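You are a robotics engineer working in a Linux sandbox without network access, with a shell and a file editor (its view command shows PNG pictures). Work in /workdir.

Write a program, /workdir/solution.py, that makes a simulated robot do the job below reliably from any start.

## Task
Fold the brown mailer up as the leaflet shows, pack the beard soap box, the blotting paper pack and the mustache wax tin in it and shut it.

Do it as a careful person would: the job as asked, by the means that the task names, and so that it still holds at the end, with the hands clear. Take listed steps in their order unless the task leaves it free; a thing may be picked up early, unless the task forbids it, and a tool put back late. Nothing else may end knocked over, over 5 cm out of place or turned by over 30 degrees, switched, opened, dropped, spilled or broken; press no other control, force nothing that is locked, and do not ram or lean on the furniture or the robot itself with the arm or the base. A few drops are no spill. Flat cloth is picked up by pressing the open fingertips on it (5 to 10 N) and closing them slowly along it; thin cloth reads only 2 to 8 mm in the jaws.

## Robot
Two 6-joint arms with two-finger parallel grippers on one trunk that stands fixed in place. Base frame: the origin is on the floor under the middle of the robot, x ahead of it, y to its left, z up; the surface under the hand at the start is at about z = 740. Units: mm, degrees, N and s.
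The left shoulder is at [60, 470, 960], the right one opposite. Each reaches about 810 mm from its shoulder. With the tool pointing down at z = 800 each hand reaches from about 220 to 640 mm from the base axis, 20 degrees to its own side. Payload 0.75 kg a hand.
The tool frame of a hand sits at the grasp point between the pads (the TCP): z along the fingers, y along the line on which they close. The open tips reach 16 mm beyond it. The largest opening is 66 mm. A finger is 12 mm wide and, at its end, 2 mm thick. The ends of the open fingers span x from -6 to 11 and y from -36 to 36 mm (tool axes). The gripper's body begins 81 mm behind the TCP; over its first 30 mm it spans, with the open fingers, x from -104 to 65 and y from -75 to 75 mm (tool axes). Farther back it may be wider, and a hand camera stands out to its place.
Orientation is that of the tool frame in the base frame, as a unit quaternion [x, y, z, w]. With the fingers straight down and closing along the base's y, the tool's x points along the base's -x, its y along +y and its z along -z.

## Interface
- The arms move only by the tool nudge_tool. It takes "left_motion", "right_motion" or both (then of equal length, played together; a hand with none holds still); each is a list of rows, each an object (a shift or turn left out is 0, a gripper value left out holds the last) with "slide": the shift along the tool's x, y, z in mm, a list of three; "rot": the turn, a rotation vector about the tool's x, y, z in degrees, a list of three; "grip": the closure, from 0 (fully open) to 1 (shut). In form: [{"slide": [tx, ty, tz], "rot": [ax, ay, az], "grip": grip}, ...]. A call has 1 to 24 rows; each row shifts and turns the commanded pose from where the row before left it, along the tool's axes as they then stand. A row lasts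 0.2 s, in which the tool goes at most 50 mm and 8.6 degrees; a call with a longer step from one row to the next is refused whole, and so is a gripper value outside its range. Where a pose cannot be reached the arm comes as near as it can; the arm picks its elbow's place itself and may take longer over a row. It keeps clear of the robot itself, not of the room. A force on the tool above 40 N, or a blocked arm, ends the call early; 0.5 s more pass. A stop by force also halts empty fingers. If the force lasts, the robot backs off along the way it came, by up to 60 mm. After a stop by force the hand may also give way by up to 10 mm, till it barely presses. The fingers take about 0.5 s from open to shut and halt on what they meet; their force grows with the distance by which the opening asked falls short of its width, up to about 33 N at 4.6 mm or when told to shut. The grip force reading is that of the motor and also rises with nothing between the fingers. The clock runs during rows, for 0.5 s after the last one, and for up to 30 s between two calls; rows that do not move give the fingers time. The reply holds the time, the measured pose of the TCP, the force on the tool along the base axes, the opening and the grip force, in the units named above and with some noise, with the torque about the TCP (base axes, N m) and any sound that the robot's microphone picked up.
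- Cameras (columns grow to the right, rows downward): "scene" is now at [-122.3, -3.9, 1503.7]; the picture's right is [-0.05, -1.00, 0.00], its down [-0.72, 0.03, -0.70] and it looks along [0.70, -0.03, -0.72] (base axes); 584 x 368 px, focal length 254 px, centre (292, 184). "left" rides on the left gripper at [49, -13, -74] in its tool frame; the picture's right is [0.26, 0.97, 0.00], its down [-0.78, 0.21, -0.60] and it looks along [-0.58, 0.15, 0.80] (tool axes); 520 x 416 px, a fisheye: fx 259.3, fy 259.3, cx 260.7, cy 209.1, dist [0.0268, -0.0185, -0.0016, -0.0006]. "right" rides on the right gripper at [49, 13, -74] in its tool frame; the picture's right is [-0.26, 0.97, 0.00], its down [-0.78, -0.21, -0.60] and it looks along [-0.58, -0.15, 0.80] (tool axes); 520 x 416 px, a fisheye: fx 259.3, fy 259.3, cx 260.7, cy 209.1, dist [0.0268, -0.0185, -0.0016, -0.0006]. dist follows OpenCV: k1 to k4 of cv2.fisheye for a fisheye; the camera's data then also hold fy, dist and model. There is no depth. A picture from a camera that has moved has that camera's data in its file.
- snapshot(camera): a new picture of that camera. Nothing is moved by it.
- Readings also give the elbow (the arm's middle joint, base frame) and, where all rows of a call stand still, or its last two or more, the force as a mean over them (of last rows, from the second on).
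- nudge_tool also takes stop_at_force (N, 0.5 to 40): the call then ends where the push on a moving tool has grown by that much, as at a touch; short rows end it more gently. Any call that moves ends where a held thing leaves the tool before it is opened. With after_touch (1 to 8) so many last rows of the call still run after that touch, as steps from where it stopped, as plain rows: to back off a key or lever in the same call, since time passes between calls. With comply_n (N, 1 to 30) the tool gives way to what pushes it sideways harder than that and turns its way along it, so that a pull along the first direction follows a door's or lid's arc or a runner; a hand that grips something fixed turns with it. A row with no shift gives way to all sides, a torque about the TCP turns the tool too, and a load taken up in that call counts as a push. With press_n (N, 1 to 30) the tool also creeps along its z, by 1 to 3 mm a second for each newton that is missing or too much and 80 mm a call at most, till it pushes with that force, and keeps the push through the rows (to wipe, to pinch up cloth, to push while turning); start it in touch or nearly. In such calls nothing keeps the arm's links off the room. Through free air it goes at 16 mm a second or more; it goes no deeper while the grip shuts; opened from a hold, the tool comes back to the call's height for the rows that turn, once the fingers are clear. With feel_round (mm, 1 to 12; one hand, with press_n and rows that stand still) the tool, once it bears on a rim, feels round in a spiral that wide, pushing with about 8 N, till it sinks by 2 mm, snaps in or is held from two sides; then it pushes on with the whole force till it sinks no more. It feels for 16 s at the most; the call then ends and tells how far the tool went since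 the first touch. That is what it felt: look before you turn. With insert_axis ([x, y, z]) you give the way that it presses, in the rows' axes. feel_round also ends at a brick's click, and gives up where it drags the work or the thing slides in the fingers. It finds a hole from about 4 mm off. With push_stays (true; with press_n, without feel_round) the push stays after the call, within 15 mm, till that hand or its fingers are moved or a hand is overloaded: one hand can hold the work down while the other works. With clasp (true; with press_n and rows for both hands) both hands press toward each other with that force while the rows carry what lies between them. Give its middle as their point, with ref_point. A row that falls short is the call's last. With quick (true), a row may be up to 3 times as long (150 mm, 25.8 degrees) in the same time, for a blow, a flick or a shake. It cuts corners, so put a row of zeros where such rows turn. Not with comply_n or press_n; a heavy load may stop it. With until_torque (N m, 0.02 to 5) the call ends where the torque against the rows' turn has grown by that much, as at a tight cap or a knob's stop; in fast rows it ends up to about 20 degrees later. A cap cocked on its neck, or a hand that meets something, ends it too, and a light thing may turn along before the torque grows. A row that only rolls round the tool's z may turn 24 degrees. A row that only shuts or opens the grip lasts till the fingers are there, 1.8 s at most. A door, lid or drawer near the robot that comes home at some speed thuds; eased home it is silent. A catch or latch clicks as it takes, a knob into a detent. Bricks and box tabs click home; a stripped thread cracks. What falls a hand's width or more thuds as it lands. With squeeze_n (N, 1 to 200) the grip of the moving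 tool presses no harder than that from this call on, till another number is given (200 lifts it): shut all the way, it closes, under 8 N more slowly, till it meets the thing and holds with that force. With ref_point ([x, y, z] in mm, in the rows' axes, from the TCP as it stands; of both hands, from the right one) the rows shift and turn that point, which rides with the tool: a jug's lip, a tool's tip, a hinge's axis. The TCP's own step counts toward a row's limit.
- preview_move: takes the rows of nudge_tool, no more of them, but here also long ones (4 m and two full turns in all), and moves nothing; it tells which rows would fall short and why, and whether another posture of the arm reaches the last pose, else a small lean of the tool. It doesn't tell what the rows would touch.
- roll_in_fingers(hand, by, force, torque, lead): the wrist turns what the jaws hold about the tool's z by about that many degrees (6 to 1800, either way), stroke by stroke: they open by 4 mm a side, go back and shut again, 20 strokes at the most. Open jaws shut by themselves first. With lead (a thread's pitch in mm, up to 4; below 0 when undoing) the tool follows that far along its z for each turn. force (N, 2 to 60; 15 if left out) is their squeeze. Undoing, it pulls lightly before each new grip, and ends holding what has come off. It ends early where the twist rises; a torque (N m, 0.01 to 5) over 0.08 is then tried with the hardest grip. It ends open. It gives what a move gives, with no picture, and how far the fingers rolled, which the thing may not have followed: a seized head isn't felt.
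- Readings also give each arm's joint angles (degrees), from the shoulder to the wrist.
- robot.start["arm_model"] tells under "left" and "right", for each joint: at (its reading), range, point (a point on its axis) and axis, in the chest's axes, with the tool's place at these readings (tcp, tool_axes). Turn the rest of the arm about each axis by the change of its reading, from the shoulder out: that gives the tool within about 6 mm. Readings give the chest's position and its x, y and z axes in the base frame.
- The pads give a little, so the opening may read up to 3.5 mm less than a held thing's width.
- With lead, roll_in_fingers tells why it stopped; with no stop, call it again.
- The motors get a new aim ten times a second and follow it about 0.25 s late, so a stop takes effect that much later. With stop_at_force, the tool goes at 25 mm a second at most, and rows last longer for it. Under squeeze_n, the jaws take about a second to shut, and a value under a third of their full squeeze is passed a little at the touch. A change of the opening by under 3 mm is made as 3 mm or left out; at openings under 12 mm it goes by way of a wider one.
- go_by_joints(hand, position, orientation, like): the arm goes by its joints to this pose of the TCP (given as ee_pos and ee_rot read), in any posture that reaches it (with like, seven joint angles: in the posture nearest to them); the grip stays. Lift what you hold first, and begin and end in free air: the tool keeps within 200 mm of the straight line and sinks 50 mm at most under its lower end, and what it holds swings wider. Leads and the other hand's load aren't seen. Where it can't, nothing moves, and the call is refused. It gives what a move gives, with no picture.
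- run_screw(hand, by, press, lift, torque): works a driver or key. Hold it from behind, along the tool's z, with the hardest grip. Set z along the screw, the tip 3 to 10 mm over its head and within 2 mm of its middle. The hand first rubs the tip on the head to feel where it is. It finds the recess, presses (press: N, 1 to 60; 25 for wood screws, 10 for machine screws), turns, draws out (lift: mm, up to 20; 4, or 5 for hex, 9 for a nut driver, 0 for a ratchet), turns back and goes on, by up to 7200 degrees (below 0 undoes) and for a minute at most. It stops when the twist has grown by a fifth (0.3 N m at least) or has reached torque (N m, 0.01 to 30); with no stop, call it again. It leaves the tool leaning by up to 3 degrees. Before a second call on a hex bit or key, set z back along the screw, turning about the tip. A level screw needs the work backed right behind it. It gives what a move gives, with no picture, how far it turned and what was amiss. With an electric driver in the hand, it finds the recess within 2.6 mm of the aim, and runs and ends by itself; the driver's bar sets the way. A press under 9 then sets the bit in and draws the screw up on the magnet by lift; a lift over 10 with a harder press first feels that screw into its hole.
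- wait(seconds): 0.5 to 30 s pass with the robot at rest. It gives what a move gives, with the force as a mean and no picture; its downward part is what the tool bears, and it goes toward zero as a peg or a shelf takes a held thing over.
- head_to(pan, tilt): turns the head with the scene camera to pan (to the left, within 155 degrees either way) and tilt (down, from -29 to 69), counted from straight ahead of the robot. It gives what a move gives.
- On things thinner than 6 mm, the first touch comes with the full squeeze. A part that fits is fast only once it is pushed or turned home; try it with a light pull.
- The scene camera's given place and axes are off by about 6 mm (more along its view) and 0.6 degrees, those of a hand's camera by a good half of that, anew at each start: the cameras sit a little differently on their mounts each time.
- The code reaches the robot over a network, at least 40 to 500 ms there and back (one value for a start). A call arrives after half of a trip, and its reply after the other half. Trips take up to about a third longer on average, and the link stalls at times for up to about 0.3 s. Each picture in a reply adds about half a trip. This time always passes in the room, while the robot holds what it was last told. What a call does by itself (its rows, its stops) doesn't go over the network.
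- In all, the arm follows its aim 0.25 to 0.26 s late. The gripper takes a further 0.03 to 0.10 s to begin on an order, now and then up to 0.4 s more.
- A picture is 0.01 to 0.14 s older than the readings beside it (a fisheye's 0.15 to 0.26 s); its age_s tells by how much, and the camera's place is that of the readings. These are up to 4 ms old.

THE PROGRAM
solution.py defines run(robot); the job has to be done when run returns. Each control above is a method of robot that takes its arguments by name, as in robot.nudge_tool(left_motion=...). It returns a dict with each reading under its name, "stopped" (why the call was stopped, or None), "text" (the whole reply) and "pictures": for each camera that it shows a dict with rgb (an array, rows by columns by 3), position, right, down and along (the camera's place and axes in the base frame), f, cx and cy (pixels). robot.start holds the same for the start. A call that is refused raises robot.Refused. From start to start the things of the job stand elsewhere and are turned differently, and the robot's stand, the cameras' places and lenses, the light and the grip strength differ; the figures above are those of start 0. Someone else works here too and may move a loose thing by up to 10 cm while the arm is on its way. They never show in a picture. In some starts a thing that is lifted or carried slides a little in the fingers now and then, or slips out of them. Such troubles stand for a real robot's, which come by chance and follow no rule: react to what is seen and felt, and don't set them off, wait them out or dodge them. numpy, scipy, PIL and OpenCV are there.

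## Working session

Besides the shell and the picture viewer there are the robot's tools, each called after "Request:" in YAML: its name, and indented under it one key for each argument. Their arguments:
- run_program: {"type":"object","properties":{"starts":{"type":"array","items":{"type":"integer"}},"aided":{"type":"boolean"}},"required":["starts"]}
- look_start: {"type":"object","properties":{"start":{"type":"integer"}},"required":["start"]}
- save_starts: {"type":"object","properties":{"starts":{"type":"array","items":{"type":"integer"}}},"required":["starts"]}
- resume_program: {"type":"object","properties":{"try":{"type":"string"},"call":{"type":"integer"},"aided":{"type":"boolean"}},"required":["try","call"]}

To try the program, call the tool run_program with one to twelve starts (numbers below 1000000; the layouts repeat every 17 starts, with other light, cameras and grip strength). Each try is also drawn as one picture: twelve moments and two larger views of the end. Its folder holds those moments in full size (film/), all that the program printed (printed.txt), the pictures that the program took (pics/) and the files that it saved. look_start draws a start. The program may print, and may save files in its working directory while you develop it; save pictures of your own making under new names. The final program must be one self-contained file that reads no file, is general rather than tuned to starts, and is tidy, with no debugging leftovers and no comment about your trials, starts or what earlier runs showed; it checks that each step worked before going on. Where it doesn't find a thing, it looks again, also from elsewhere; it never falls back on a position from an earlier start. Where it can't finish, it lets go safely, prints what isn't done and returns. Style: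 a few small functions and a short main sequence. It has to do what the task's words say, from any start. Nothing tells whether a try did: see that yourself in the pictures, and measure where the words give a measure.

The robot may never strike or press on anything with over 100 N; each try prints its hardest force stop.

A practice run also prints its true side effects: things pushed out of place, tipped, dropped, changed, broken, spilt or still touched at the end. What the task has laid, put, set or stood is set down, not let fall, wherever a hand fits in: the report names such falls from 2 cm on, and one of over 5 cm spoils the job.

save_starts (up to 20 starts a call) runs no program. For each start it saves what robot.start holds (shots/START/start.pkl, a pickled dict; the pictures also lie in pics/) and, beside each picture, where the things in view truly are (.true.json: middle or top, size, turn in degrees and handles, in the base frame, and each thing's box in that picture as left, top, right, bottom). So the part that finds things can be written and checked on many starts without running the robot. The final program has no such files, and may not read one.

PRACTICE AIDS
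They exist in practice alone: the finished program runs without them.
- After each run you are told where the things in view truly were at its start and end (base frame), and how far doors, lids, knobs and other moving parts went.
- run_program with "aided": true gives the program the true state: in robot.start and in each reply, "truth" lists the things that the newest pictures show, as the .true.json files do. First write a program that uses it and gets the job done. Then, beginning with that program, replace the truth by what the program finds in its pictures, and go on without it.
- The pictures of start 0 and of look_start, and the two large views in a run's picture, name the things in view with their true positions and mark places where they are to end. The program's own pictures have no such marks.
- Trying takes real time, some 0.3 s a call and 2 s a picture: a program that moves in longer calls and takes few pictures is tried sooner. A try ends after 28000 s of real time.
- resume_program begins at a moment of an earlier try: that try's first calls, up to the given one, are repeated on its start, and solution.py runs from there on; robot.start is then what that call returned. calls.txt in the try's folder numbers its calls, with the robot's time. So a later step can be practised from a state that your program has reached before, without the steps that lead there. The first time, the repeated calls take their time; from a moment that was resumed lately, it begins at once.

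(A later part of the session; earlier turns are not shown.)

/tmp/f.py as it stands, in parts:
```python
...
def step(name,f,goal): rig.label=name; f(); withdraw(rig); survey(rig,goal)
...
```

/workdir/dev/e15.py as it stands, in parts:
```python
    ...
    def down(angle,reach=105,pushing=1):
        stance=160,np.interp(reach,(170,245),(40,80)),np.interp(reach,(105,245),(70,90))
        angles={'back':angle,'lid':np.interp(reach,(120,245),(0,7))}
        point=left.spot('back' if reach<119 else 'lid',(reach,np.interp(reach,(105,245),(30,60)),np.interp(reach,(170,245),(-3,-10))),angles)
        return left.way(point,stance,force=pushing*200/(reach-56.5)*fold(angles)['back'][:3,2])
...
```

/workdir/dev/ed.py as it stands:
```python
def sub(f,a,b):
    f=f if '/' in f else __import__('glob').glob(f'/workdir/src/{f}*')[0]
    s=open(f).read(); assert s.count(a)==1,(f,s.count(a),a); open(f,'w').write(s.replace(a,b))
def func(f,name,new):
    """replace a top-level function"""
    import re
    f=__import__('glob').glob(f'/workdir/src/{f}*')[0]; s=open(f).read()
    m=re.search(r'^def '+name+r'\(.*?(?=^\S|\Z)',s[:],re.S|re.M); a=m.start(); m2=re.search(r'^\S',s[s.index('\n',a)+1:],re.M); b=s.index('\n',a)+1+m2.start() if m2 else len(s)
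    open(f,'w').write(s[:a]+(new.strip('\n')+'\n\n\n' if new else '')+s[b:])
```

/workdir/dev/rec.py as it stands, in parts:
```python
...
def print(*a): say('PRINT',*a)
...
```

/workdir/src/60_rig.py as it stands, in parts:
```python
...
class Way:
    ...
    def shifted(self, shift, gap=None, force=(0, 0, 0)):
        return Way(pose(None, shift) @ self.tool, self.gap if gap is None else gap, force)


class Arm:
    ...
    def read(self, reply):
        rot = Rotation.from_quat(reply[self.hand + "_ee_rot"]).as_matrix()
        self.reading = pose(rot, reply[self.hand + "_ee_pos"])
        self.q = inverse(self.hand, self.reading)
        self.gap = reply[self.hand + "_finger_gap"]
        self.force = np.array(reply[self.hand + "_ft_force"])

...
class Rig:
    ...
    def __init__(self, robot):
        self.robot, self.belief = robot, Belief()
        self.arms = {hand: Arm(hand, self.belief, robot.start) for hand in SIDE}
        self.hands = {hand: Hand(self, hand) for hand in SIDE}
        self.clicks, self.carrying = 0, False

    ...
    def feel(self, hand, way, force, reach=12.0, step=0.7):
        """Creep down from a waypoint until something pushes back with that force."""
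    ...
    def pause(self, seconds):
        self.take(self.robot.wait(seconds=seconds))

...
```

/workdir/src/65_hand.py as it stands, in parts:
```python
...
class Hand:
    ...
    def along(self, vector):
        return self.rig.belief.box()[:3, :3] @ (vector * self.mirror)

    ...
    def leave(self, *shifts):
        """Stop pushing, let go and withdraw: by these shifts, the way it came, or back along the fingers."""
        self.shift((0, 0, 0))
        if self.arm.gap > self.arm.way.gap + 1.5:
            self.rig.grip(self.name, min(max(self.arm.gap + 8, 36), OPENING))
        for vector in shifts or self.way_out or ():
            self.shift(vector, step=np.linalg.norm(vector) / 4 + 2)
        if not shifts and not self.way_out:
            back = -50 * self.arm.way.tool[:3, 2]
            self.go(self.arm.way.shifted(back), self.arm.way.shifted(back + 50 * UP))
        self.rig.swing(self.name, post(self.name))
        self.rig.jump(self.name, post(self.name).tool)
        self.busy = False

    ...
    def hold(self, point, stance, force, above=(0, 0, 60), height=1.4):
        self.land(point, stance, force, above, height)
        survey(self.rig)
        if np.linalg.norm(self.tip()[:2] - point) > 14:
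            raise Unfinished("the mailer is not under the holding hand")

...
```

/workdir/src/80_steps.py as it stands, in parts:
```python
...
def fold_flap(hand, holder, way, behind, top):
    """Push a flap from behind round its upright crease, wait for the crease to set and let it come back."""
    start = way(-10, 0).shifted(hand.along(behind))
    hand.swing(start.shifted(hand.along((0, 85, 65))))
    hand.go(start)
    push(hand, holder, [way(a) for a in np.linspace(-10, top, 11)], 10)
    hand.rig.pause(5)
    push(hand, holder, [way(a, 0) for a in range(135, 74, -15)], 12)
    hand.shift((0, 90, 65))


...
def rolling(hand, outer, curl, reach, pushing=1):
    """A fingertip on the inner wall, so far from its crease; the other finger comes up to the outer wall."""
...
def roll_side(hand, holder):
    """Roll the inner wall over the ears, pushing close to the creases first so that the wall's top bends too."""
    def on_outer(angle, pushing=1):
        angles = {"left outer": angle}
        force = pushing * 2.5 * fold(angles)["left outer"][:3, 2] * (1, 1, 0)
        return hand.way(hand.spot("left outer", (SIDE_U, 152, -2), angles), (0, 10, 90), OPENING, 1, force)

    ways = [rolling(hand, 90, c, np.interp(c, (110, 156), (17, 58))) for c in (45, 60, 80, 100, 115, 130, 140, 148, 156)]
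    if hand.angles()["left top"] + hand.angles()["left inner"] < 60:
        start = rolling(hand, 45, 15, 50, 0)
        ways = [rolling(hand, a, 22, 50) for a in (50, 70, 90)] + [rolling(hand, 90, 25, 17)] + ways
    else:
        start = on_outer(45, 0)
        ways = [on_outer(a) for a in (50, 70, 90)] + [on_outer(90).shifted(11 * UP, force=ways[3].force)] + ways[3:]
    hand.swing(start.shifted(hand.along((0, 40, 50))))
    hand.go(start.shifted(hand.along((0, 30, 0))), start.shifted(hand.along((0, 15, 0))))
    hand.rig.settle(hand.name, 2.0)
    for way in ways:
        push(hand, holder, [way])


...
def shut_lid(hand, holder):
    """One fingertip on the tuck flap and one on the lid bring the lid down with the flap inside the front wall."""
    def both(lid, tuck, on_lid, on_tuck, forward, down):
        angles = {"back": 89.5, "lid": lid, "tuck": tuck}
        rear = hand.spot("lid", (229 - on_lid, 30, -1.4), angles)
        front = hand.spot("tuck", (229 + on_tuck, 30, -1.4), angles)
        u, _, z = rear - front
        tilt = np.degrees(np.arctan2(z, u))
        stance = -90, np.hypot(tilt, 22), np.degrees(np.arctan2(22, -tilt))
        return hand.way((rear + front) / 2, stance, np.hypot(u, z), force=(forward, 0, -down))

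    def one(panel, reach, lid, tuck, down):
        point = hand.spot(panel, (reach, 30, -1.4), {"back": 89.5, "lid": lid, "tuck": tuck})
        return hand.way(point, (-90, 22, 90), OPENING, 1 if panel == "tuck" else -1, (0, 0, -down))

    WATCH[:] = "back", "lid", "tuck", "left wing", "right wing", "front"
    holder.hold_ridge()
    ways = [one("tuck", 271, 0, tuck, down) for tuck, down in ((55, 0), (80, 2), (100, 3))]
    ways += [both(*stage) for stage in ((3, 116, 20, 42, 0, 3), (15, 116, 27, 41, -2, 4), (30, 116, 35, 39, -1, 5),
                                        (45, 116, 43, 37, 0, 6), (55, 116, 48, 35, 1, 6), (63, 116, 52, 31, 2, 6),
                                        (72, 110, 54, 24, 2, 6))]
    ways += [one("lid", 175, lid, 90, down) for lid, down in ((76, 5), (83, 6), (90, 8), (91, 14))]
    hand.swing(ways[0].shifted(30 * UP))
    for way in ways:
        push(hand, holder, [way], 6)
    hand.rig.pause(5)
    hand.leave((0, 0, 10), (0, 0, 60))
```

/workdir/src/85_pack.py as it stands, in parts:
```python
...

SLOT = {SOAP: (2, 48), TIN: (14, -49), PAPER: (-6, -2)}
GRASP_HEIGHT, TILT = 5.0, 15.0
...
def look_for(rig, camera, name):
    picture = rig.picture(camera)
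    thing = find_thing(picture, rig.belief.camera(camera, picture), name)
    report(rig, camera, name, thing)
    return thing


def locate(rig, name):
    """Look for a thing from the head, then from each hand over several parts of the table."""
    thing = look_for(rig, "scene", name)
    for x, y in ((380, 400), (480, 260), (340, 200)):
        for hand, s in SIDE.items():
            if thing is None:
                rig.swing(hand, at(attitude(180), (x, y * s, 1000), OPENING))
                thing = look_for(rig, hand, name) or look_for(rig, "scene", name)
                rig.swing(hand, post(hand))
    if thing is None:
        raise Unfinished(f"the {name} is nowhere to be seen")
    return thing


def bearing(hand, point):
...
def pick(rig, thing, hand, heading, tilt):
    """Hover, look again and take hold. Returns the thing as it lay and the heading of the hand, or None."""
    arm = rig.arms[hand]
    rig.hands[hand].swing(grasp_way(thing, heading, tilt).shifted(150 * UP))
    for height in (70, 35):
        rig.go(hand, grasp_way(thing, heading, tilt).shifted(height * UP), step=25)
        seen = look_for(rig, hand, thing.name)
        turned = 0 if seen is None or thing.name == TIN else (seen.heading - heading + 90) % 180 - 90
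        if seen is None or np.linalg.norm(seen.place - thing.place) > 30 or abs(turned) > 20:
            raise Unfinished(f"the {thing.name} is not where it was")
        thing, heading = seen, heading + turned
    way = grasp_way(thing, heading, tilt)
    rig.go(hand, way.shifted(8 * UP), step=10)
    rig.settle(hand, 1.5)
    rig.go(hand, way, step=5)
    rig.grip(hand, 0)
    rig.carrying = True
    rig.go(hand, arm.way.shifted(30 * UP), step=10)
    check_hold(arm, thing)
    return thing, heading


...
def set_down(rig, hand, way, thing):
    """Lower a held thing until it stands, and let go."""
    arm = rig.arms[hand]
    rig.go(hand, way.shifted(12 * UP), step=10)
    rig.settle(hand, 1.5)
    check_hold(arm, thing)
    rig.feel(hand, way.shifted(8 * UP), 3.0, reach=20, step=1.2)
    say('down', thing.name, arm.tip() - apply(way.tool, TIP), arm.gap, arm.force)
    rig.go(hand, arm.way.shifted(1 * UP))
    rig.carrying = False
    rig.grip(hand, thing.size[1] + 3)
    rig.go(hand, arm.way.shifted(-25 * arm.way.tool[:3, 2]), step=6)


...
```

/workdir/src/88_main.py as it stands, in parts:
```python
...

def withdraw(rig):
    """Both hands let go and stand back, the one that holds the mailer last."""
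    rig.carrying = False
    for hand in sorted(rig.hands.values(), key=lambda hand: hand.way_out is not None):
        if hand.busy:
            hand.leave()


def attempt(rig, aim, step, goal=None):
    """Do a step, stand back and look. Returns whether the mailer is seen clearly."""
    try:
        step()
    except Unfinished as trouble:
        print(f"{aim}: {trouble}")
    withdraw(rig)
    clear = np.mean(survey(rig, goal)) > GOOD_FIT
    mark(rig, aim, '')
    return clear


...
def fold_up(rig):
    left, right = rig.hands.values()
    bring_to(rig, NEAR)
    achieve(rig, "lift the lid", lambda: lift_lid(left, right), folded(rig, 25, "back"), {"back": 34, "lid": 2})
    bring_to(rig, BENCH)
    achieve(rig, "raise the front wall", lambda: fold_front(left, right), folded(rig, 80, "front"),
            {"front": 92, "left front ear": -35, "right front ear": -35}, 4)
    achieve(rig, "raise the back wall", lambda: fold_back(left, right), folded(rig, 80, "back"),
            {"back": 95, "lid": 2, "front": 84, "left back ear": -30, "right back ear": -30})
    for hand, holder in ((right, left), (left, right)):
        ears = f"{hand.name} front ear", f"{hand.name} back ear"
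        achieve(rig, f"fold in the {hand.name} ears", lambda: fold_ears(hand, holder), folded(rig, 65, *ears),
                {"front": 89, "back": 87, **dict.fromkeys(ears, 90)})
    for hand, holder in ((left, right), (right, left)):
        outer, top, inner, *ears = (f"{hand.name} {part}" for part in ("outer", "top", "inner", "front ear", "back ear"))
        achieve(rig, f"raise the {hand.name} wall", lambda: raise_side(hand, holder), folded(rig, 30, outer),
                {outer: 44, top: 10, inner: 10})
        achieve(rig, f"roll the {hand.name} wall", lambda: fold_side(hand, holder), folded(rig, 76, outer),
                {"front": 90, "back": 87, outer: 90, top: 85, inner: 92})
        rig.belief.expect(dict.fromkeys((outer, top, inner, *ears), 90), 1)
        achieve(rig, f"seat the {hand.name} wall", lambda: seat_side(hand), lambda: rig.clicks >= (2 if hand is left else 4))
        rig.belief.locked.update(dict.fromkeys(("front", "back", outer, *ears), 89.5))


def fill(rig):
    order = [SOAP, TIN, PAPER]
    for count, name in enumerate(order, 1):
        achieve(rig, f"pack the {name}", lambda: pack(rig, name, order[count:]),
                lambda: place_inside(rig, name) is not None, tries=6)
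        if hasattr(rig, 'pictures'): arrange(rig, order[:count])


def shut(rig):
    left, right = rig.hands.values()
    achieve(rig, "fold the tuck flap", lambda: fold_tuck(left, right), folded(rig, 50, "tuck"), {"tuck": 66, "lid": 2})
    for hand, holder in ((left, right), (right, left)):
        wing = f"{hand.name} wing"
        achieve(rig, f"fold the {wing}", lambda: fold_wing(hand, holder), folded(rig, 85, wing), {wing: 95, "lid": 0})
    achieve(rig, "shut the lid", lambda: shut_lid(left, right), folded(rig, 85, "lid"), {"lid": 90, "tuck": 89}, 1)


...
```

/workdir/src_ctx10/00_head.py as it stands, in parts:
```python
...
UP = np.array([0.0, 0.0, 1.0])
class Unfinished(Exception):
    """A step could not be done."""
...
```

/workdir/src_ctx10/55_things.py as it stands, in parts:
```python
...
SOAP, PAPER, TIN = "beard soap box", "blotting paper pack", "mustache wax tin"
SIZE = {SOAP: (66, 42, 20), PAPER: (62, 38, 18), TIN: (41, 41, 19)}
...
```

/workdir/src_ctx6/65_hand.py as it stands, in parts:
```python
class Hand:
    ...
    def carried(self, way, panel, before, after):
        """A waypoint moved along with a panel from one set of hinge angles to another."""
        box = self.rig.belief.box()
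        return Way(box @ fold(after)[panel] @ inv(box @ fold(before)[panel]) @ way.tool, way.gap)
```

```bash
cd /workdir && cp -r src src_ctx11 && cat dev/ed.py && cat > /tmp/e.py <<'E'
exec(open('/workdir/dev/ed.py').read())
sub('80',"np.interp(c, (110, 156), (17, 58))","np.interp(c, (105, 156), (11, 58))")
sub('80',"[rolling(hand, 90, 25, 17)]","[rolling(hand, 90, 25, 11)]")
sub('80',"""        ways = [on_outer(a) for a in (50, 70, 90)] + [on_outer(90).shifted(11 * UP, force=ways[3].force)] + ways[3:]
""","""        over = [on_outer(90).shifted(hand.along(v), force=on_outer(90).force) for v in ((0, 0, 20), (0, -20, 22))]
        ways = [on_outer(a) for a in (50, 70, 90)] + over + ways[4:]
""")
sub('80',"""    hand.rig.pause(5)
    hand.leave((0, 0, 10), (0, 0, 60))
""","""    holder.leave((0, 15, 12), (0, 30, 50))
    hand.leave((0, 0, 10), (0, 0, 60))
""")
sub('80','''"""One fingertip on the tuck flap and one on the lid bring the lid down with the flap inside the front wall."""''',
 '''"""One fingertip on the tuck flap and one on the lid bring the lid down with the flap inside the front wall.

    The lid may catch the holding hand's fingertips, so these are drawn out while it is still held down."""''')
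sub('85',"PAPER: (-6, -2)}","PAPER: (-6, -1)}")
sub('85',"""        raise Unfinished(f"the {name} is nowhere to be seen")
    return thing
""","""        raise Unfinished(f"the {name} is nowhere to be seen")
    close = rig.close_looks.get(name)
    return close if close and np.linalg.norm(close.place - thing.place) < 20 else thing
""")
sub('85','''"""Look for a thing from the head, then from each hand over several parts of the table."""''',
 '''"""Look for a thing from the head, then from each hand. While it lies still, a close look at it counts for more."""''')
sub('85',"""        seen = look_for(rig, hand, thing.name)
""","""        seen = rig.close_looks[thing.name] = look_for(rig, hand, thing.name)
""")
sub('85',"""    rig.carrying = True
""","""    rig.carrying, rig.close_looks[thing.name] = hand, None
""")
sub('85',"rig.carrying = False","rig.carrying = None")
sub('85','''"""Hover, look again and take hold. Returns the thing as it lay and the heading of the hand, or None."""''','''"""Hover, look again and take hold. Returns the thing as it lay and the heading of the hand."""''')
sub('60',"self.clicks, self.carrying = 0, False","self.clicks, self.carrying, self.close_looks = 0, None, {}")
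func('88','withdraw','''def withdraw(rig):
    """Set down what is carried. Then both hands let go and stand back, the one that holds the mailer last."""
    carrier, rig.carrying = rig.carrying, None
    if carrier and rig.arms[carrier].gap > 10:
        with reporting(rig, "set down"):
            rig.feel(carrier, rig.arms[carrier].way, 3.0, reach=110, step=3)
    for hand in sorted(rig.hands.values(), key=lambda hand: hand.way_out is not None):
        for _ in range(3):
            if hand.busy:
                with reporting(rig, "stand back"):
                    hand.leave()
''')
sub('88','''def withdraw(rig):''','''@contextmanager
def reporting(rig, aim):
    """Tell of a trouble and go on."""
    try:
        yield
    except (Unfinished, rig.robot.Refused) as trouble:
        print(f"{aim}: {trouble}")


def withdraw(rig):''')
sub('88','''    try:
        step()
    except Unfinished as trouble:
        print(f"{aim}: {trouble}")
    withdraw(rig)''','''    with reporting(rig, aim):
        step()
    withdraw(rig)''')
sub('00',"import re\n","import re\nfrom contextlib import contextmanager\n")
sub('88',"order = [SOAP, TIN, PAPER]","order = list(SIZE)")
sub('88','''{"back": 34, "lid": 2})''','''{"back": 34, "lid": 2}, 5)''')
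sub('88','''"right front ear": -35}, 4)''','''"right front ear": -35}, 5)''')
sub('88','''{"lid": 90, "tuck": 89}, 1)''','''{"lid": 90, "tuck": 89}, 2)''')
E
python3 /tmp/e.py && python3 dev/build.py dev/full.py && cat src/50_belief.py src/10_kin.py
```

```text
def sub(f,a,b):
    f=f if '/' in f else __import__('glob').glob(f'/workdir/src/{f}*')[0]
    s=open(f).read(); assert s.count(a)==1,(f,s.count(a),a); open(f,'w').write(s.replace(a,b))
def func(f,name,new):
    """replace a top-level function"""
    import re
    f=__import__('glob').glob(f'/workdir/src/{f}*')[0]; s=open(f).read()
    m=re.search(r'^def '+name+r'\(.*?(?=^\S|\Z)',s[:],re.S|re.M); a=m.start(); m2=re.search(r'^\S',s[s.index('\n',a)+1:],re.M); b=s.index('\n',a)+1+m2.start() if m2 else len(s)
    open(f,'w').write(s[:a]+(new.strip('\n')+'\n\n\n' if new else '')+s[b:])
# ---------------------------------------------------------------- calibration and tracking

# Corners of a finger's outline: tool x, distance outward from its gripping face, tool z.
FINGER_CORNERS = np.array([[-10.92, 2.57, -10.4], [-1.52, 0.01, 16.12], [7.59, 0.14, 16.39],
                           [8.1, 1.84, 16.78], [13.12, 12.31, -7.87]])
MOUNT_SPREAD = np.array([2.5, 2.5, 3.5, 0.3, 0.3, 0.3])
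GOOD_FIT = 0.45


def camera_mount(hand):
    s = SIDE[hand]
    axes = np.array([[0.256 * s, 0.9667, 0], [-0.7756, 0.2055 * s, -0.5969], [-0.577, 0.1528 * s, 0.8023]]).T
    return pose(Rotation.from_matrix(axes).as_matrix(), [48.55, -13.0 * s, -73.8])


def fit_fingers(picture, hand, gap):
    """How a hand's camera really sits on its mount, from the outline of the open fingers."""
    points, tangents = [], []
    for sign in (1, -1):
        corners = (FINGER_CORNERS + (0, gap / 2, 0)) * (1, sign, 1)
        for a, b in corners[[(0, 1), (1, 2), (3, 4)]]:
            points += list(np.linspace(0.85 * a + 0.15 * b, 0.15 * a + 0.85 * b, 8))
            tangents += [unit(b - a) * sign] * 8

    def pixels(x, shift=0):
        return picture.project(apply(inv(camera_mount(hand) @ small_pose(x)), np.array(points) + shift))

    x, prior, red = np.zeros(6), np.diag(MOUNT_SPREAD ** -2), picture.rgb[..., 0]
    for reach in (26, 16, 10, 5, 3, 2):
        at, offsets = pixels(x), np.arange(-reach - 1, reach + 1.1, 0.5)
        normals = unit(pixels(x, tangents) - at)[:, ::-1] * (1, -1)
        step = profiles(red, at + 0.75 * normals, normals, offsets) - profiles(red, at - 0.75 * normals, normals, offsets)
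        step *= profiles(picture.light, at - 3 * normals, normals, offsets) < 0.4 * picture.white
        found, height = best_peak(step / picture.white, offsets, reach)
        slope = np.array([np.sum((pixels(x + d) - at) * normals, 1) / 0.01 for d in np.eye(6) * 0.01]).T
        dx = np.zeros(6)
        for scale in np.geomspace(reach, max(reach / 4, 0.6), 5):
            w = (height > 0.06) / (1 + ((found - slope @ dx) / scale) ** 2) / max(1.0, scale) ** 2
            information = slope.T @ (slope * w[:, None]) + prior
            dx = np.linalg.solve(information, slope.T @ (w * found) - prior @ x)
        x = x + dx
    return x, np.linalg.inv(information), np.mean((height > 0.06) & (np.abs(found) < 1))


class Belief:
    """A Kalman estimate of the arms' and cameras' errors and of the mailer's pose and hinge angles."""

    JOINTS = {"left": slice(0, 6), "right": slice(6, 12)}
    BASE = {"left": slice(12, 18), "right": slice(18, 24)}
    CAMERA = {"left": slice(24, 30), "right": slice(30, 36), "scene": slice(36, 42)}
    JITTER, BOX, PLACE = slice(42, 48), slice(48, 54), [48, 49, 53]
    HINGE = {name: 54 + k for k, name in enumerate(HINGES)}

    def __init__(self):
        self.x, self.locked = np.zeros(54 + len(HINGES)), {}
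        self.cov = np.diag(np.concatenate([
            [1.0, 0.5, 0.6, 2.5, 1.2, 2.5] * 2, [3, 3, 1.5, 0.3, 0.3, 0.05] * 2, MOUNT_SPREAD, MOUNT_SPREAD,
            [5, 5, 8, 0.6, 0.6, 0.6], [1] * 6, [20, 20, 0.05, 0.02, 0.02, 4], [0.05] * len(HINGES)]) ** 2)

    def reset(self, part, mean, spread):
        """Forget what was known of a part of the state."""
        index = np.atleast_1d(np.arange(len(self.x))[part])
        self.cov[index, :] = self.cov[:, index] = 0
        self.cov[np.ix_(index, index)] = spread if np.ndim(spread) == 2 else np.diag(np.ones(len(index)) * np.square(spread))
        self.x[part] = mean

    def loosen(self, shift, degrees):
        """The mailer may have slid and turned by about so much."""
        self.cov[self.BOX, self.BOX] += np.diag(np.square([shift, shift, 0, 0, 0, degrees]))

    def expect(self, angles, spread):
        for name, angle in angles.items():
            self.reset(self.HINGE[name], angle, spread)

    def angles(self, x=None):
        x = self.x if x is None else x
        return {name: x[k] for name, k in self.HINGE.items()}

    def place(self):
        """The mailer's x, y and heading."""
        return self.x[self.PLACE]

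    def near(self, place, shift, degrees):
        x, y, heading = self.place() - place
        return np.hypot(x, y) < shift and abs(heading) < degrees

    def box(self, x=None):
        b = (self.x if x is None else x)[self.BOX]
        return pose(rz(b[5]) @ rx(b[3]) @ ry(b[4]), b[:3] + (TABLE + CARD / 2) * UP)

    def base(self, hand, x):
        return pose(None, shoulder(hand)) @ small_pose(x[self.BASE[hand]]) @ pose(None, -shoulder(hand))

    def tool(self, hand, q, x=None):
        """Where the tool truly is at these joint readings."""
        x = self.x if x is None else x
        return self.base(hand, x) @ forward(hand, q + x[self.JOINTS[hand]])

    def joints(self, hand, tool):
        """The joint readings at which the tool truly is there."""
        return inverse(hand, inv(self.base(hand, self.x)) @ tool) - self.x[self.JOINTS[hand]]

    def camera_model(self, name, picture):
        """The camera's true pose as a function of the state."""
        if name == "scene":
            return lambda x: picture.pose @ small_pose(x[self.CAMERA[name]])
        mount = camera_mount(name)
        q = inverse(name, picture.pose @ inv(mount))
        return lambda x: self.tool(name, q, x) @ small_pose(x[self.JITTER]) @ mount @ small_pose(x[self.CAMERA[name]])

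    def camera(self, name, picture):
        return self.camera_model(name, picture)(self.x)

    def update(self, name, picture, reaches):
        """Take in a picture of the mailer. Returns the share of the expected edges that it shows."""
        self.reset(self.JITTER, 0, [0.5, 0.5, 0.4, 0.12, 0.12, 0.12])
        camera = self.camera_model(name, picture)
        x, cov, edges = fit_mailer(picture, lambda x: (inv(self.box(x)) @ camera(x), self.angles(x)),
                                   self.x, self.cov, reaches)
        share = edges["agree"].sum() / ((~edges["hidden"]).sum() + 10)
        self.edges = edges
        if share > GOOD_FIT:
            self.x, self.cov = x, (cov + cov.T) / 2
        return share


def box_at(place):
    return pose(rz(place[2]), (place[0], place[1], TABLE + CARD / 2))


def table_view(picture, camera, xs, ys, z=TABLE):
    """The pixels at which a grid of places at height z is seen."""
    grid = np.stack(np.meshgrid(xs, ys, [z], indexing="ij"), -1)[:, :, 0]
    return picture.project(apply(inv(camera), grid))


def find_blank(picture, camera):
    """The flat blank's x, y and heading, by matching its outline with the brown patch on the table."""
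    cell = 4.0
    xs, ys = np.arange(-200, 900, cell), np.arange(-700, 700, cell)
    pixels = table_view(picture, camera, xs, ys)
    warmth = sample(picture.warmth, pixels)
    usable = picture.inside(pixels) & (sample(picture.light, pixels) > 0.4 * picture.white)
    usable &= ((xs > 200) & (xs < 700))[:, None]
    brown = np.abs(warmth - np.percentile(warmth[usable], 40) - 0.45) < 0.24
    evidence = np.where(usable, np.where(brown, 1, -1), 0).astype(np.float32)
    span = np.arange(-80, 81) * cell
    grid = np.stack(np.meshgrid(span, span, [0], indexing="ij"), -1)[:, :, 0]
    best = (-np.inf,)
    for heading in range(-70, 71, 2):
        shape = (panel_at(grid @ rz(heading)) != 255).astype(np.float32)
        score = cv2.matchTemplate(evidence, shape, cv2.TM_CCORR) / shape.sum()
        i, j = np.unravel_index(score.argmax(), score.shape)
        best = max(best, (score[i, j], xs[i + 80], ys[j + 80], heading))
    return best[1:] if best[0] > 0.35 else None


# ---------------------------------------------------------------- arm kinematics

UPPER_ARM = np.array([59.55, 0.0, 300.0])
FOREARM = 300.0
HAND = 199.8
RANGE = np.array([[-173, -102, 15, -173, -103, -173], [173, 69, 176, 173, 124, 173]])


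def shoulder(hand):
    return np.array([60.0, 470.0 * SIDE[hand], 960.0])


def chain(hand, q):
    """A point on each joint's axis, the axes, and the tool's pose."""
    s, p0 = SIDE[hand], shoulder(hand)
    r0 = rz(-s * q[0])
    r1 = r0 @ ry(q[1])
    r2 = r1 @ ry(q[2] - 90)
    r3 = r2 @ rx(-s * q[3])
    r4 = r3 @ ry(q[4])
    r5 = r4 @ rx(-s * q[5])
    p1 = p0 + r1 @ UPPER_ARM
    p2 = p1 + r2[:, 0] * FOREARM
    axes = [-s * UP, r0[:, 1], r1[:, 1], -s * r2[:, 0], r3[:, 1], -s * r4[:, 0]]
    tool = pose(r5 @ ry(90), p2 + r5[:, 0] * HAND)
    return np.array([p0, p0, p1, p2, p2, p2]), np.array(axes), tool


def forward(hand, q):
    return chain(hand, q)[2]


def inverse(hand, tool):
    """The joint angles for a tool pose, elbow up and wrist bent down."""
    s = SIDE[hand]
    w = tool[:3, 3] - tool[:3, 2] * HAND - shoulder(hand)
    upper, r = np.linalg.norm(UPPER_ARM), np.hypot(w[0], w[1])
    d = min(np.hypot(r, w[2]), upper + FOREARM - 0.01)
    rise = np.arctan2(w[2], r) + np.arccos((upper ** 2 + d * d - FOREARM ** 2) / (2 * upper * d))
    heading = np.degrees(np.arctan2(w[1], w[0]))
    lean = np.degrees(np.arctan2(UPPER_ARM[2], UPPER_ARM[0]) - rise)
    dip = -np.degrees(np.arctan2(w[2] - upper * np.sin(rise), r - upper * np.cos(rise)))
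    m = (rz(heading) @ ry(dip)).T @ tool[:3, :3] @ ry(-90)
    roll, bend, twist = np.degrees([np.arctan2(m[1, 0], -m[2, 0]), np.arccos(np.clip(m[0, 0], -1, 1)),
                                    np.arctan2(m[0, 1], m[0, 2])])
    return wrap(np.array([-s * heading, lean, dip - lean + 90, -s * roll, bend, -s * twist]))


def torques(hand, q, point, force):
    """The joint torques (N m) of a force at a point of the hand."""
    points, axes, tool = chain(hand, q)
    return np.cross(axes, apply(tool, point) - points) @ np.asarray(force, float) / 1000


def room(hand, tool):
    """How far a tool pose is from the limits of the arm, roughly in degrees."""
    q, reach = inverse(hand, tool), np.linalg.norm(apply(tool, (0, 0, -HAND)) - shoulder(hand))
    return min((592 - reach) / 2, 2 * (66 - q[1]), q[2] - 22, 168 - abs(q[3]), q[4] - 20, 120 - q[4], 166 - abs(q[5]))
```

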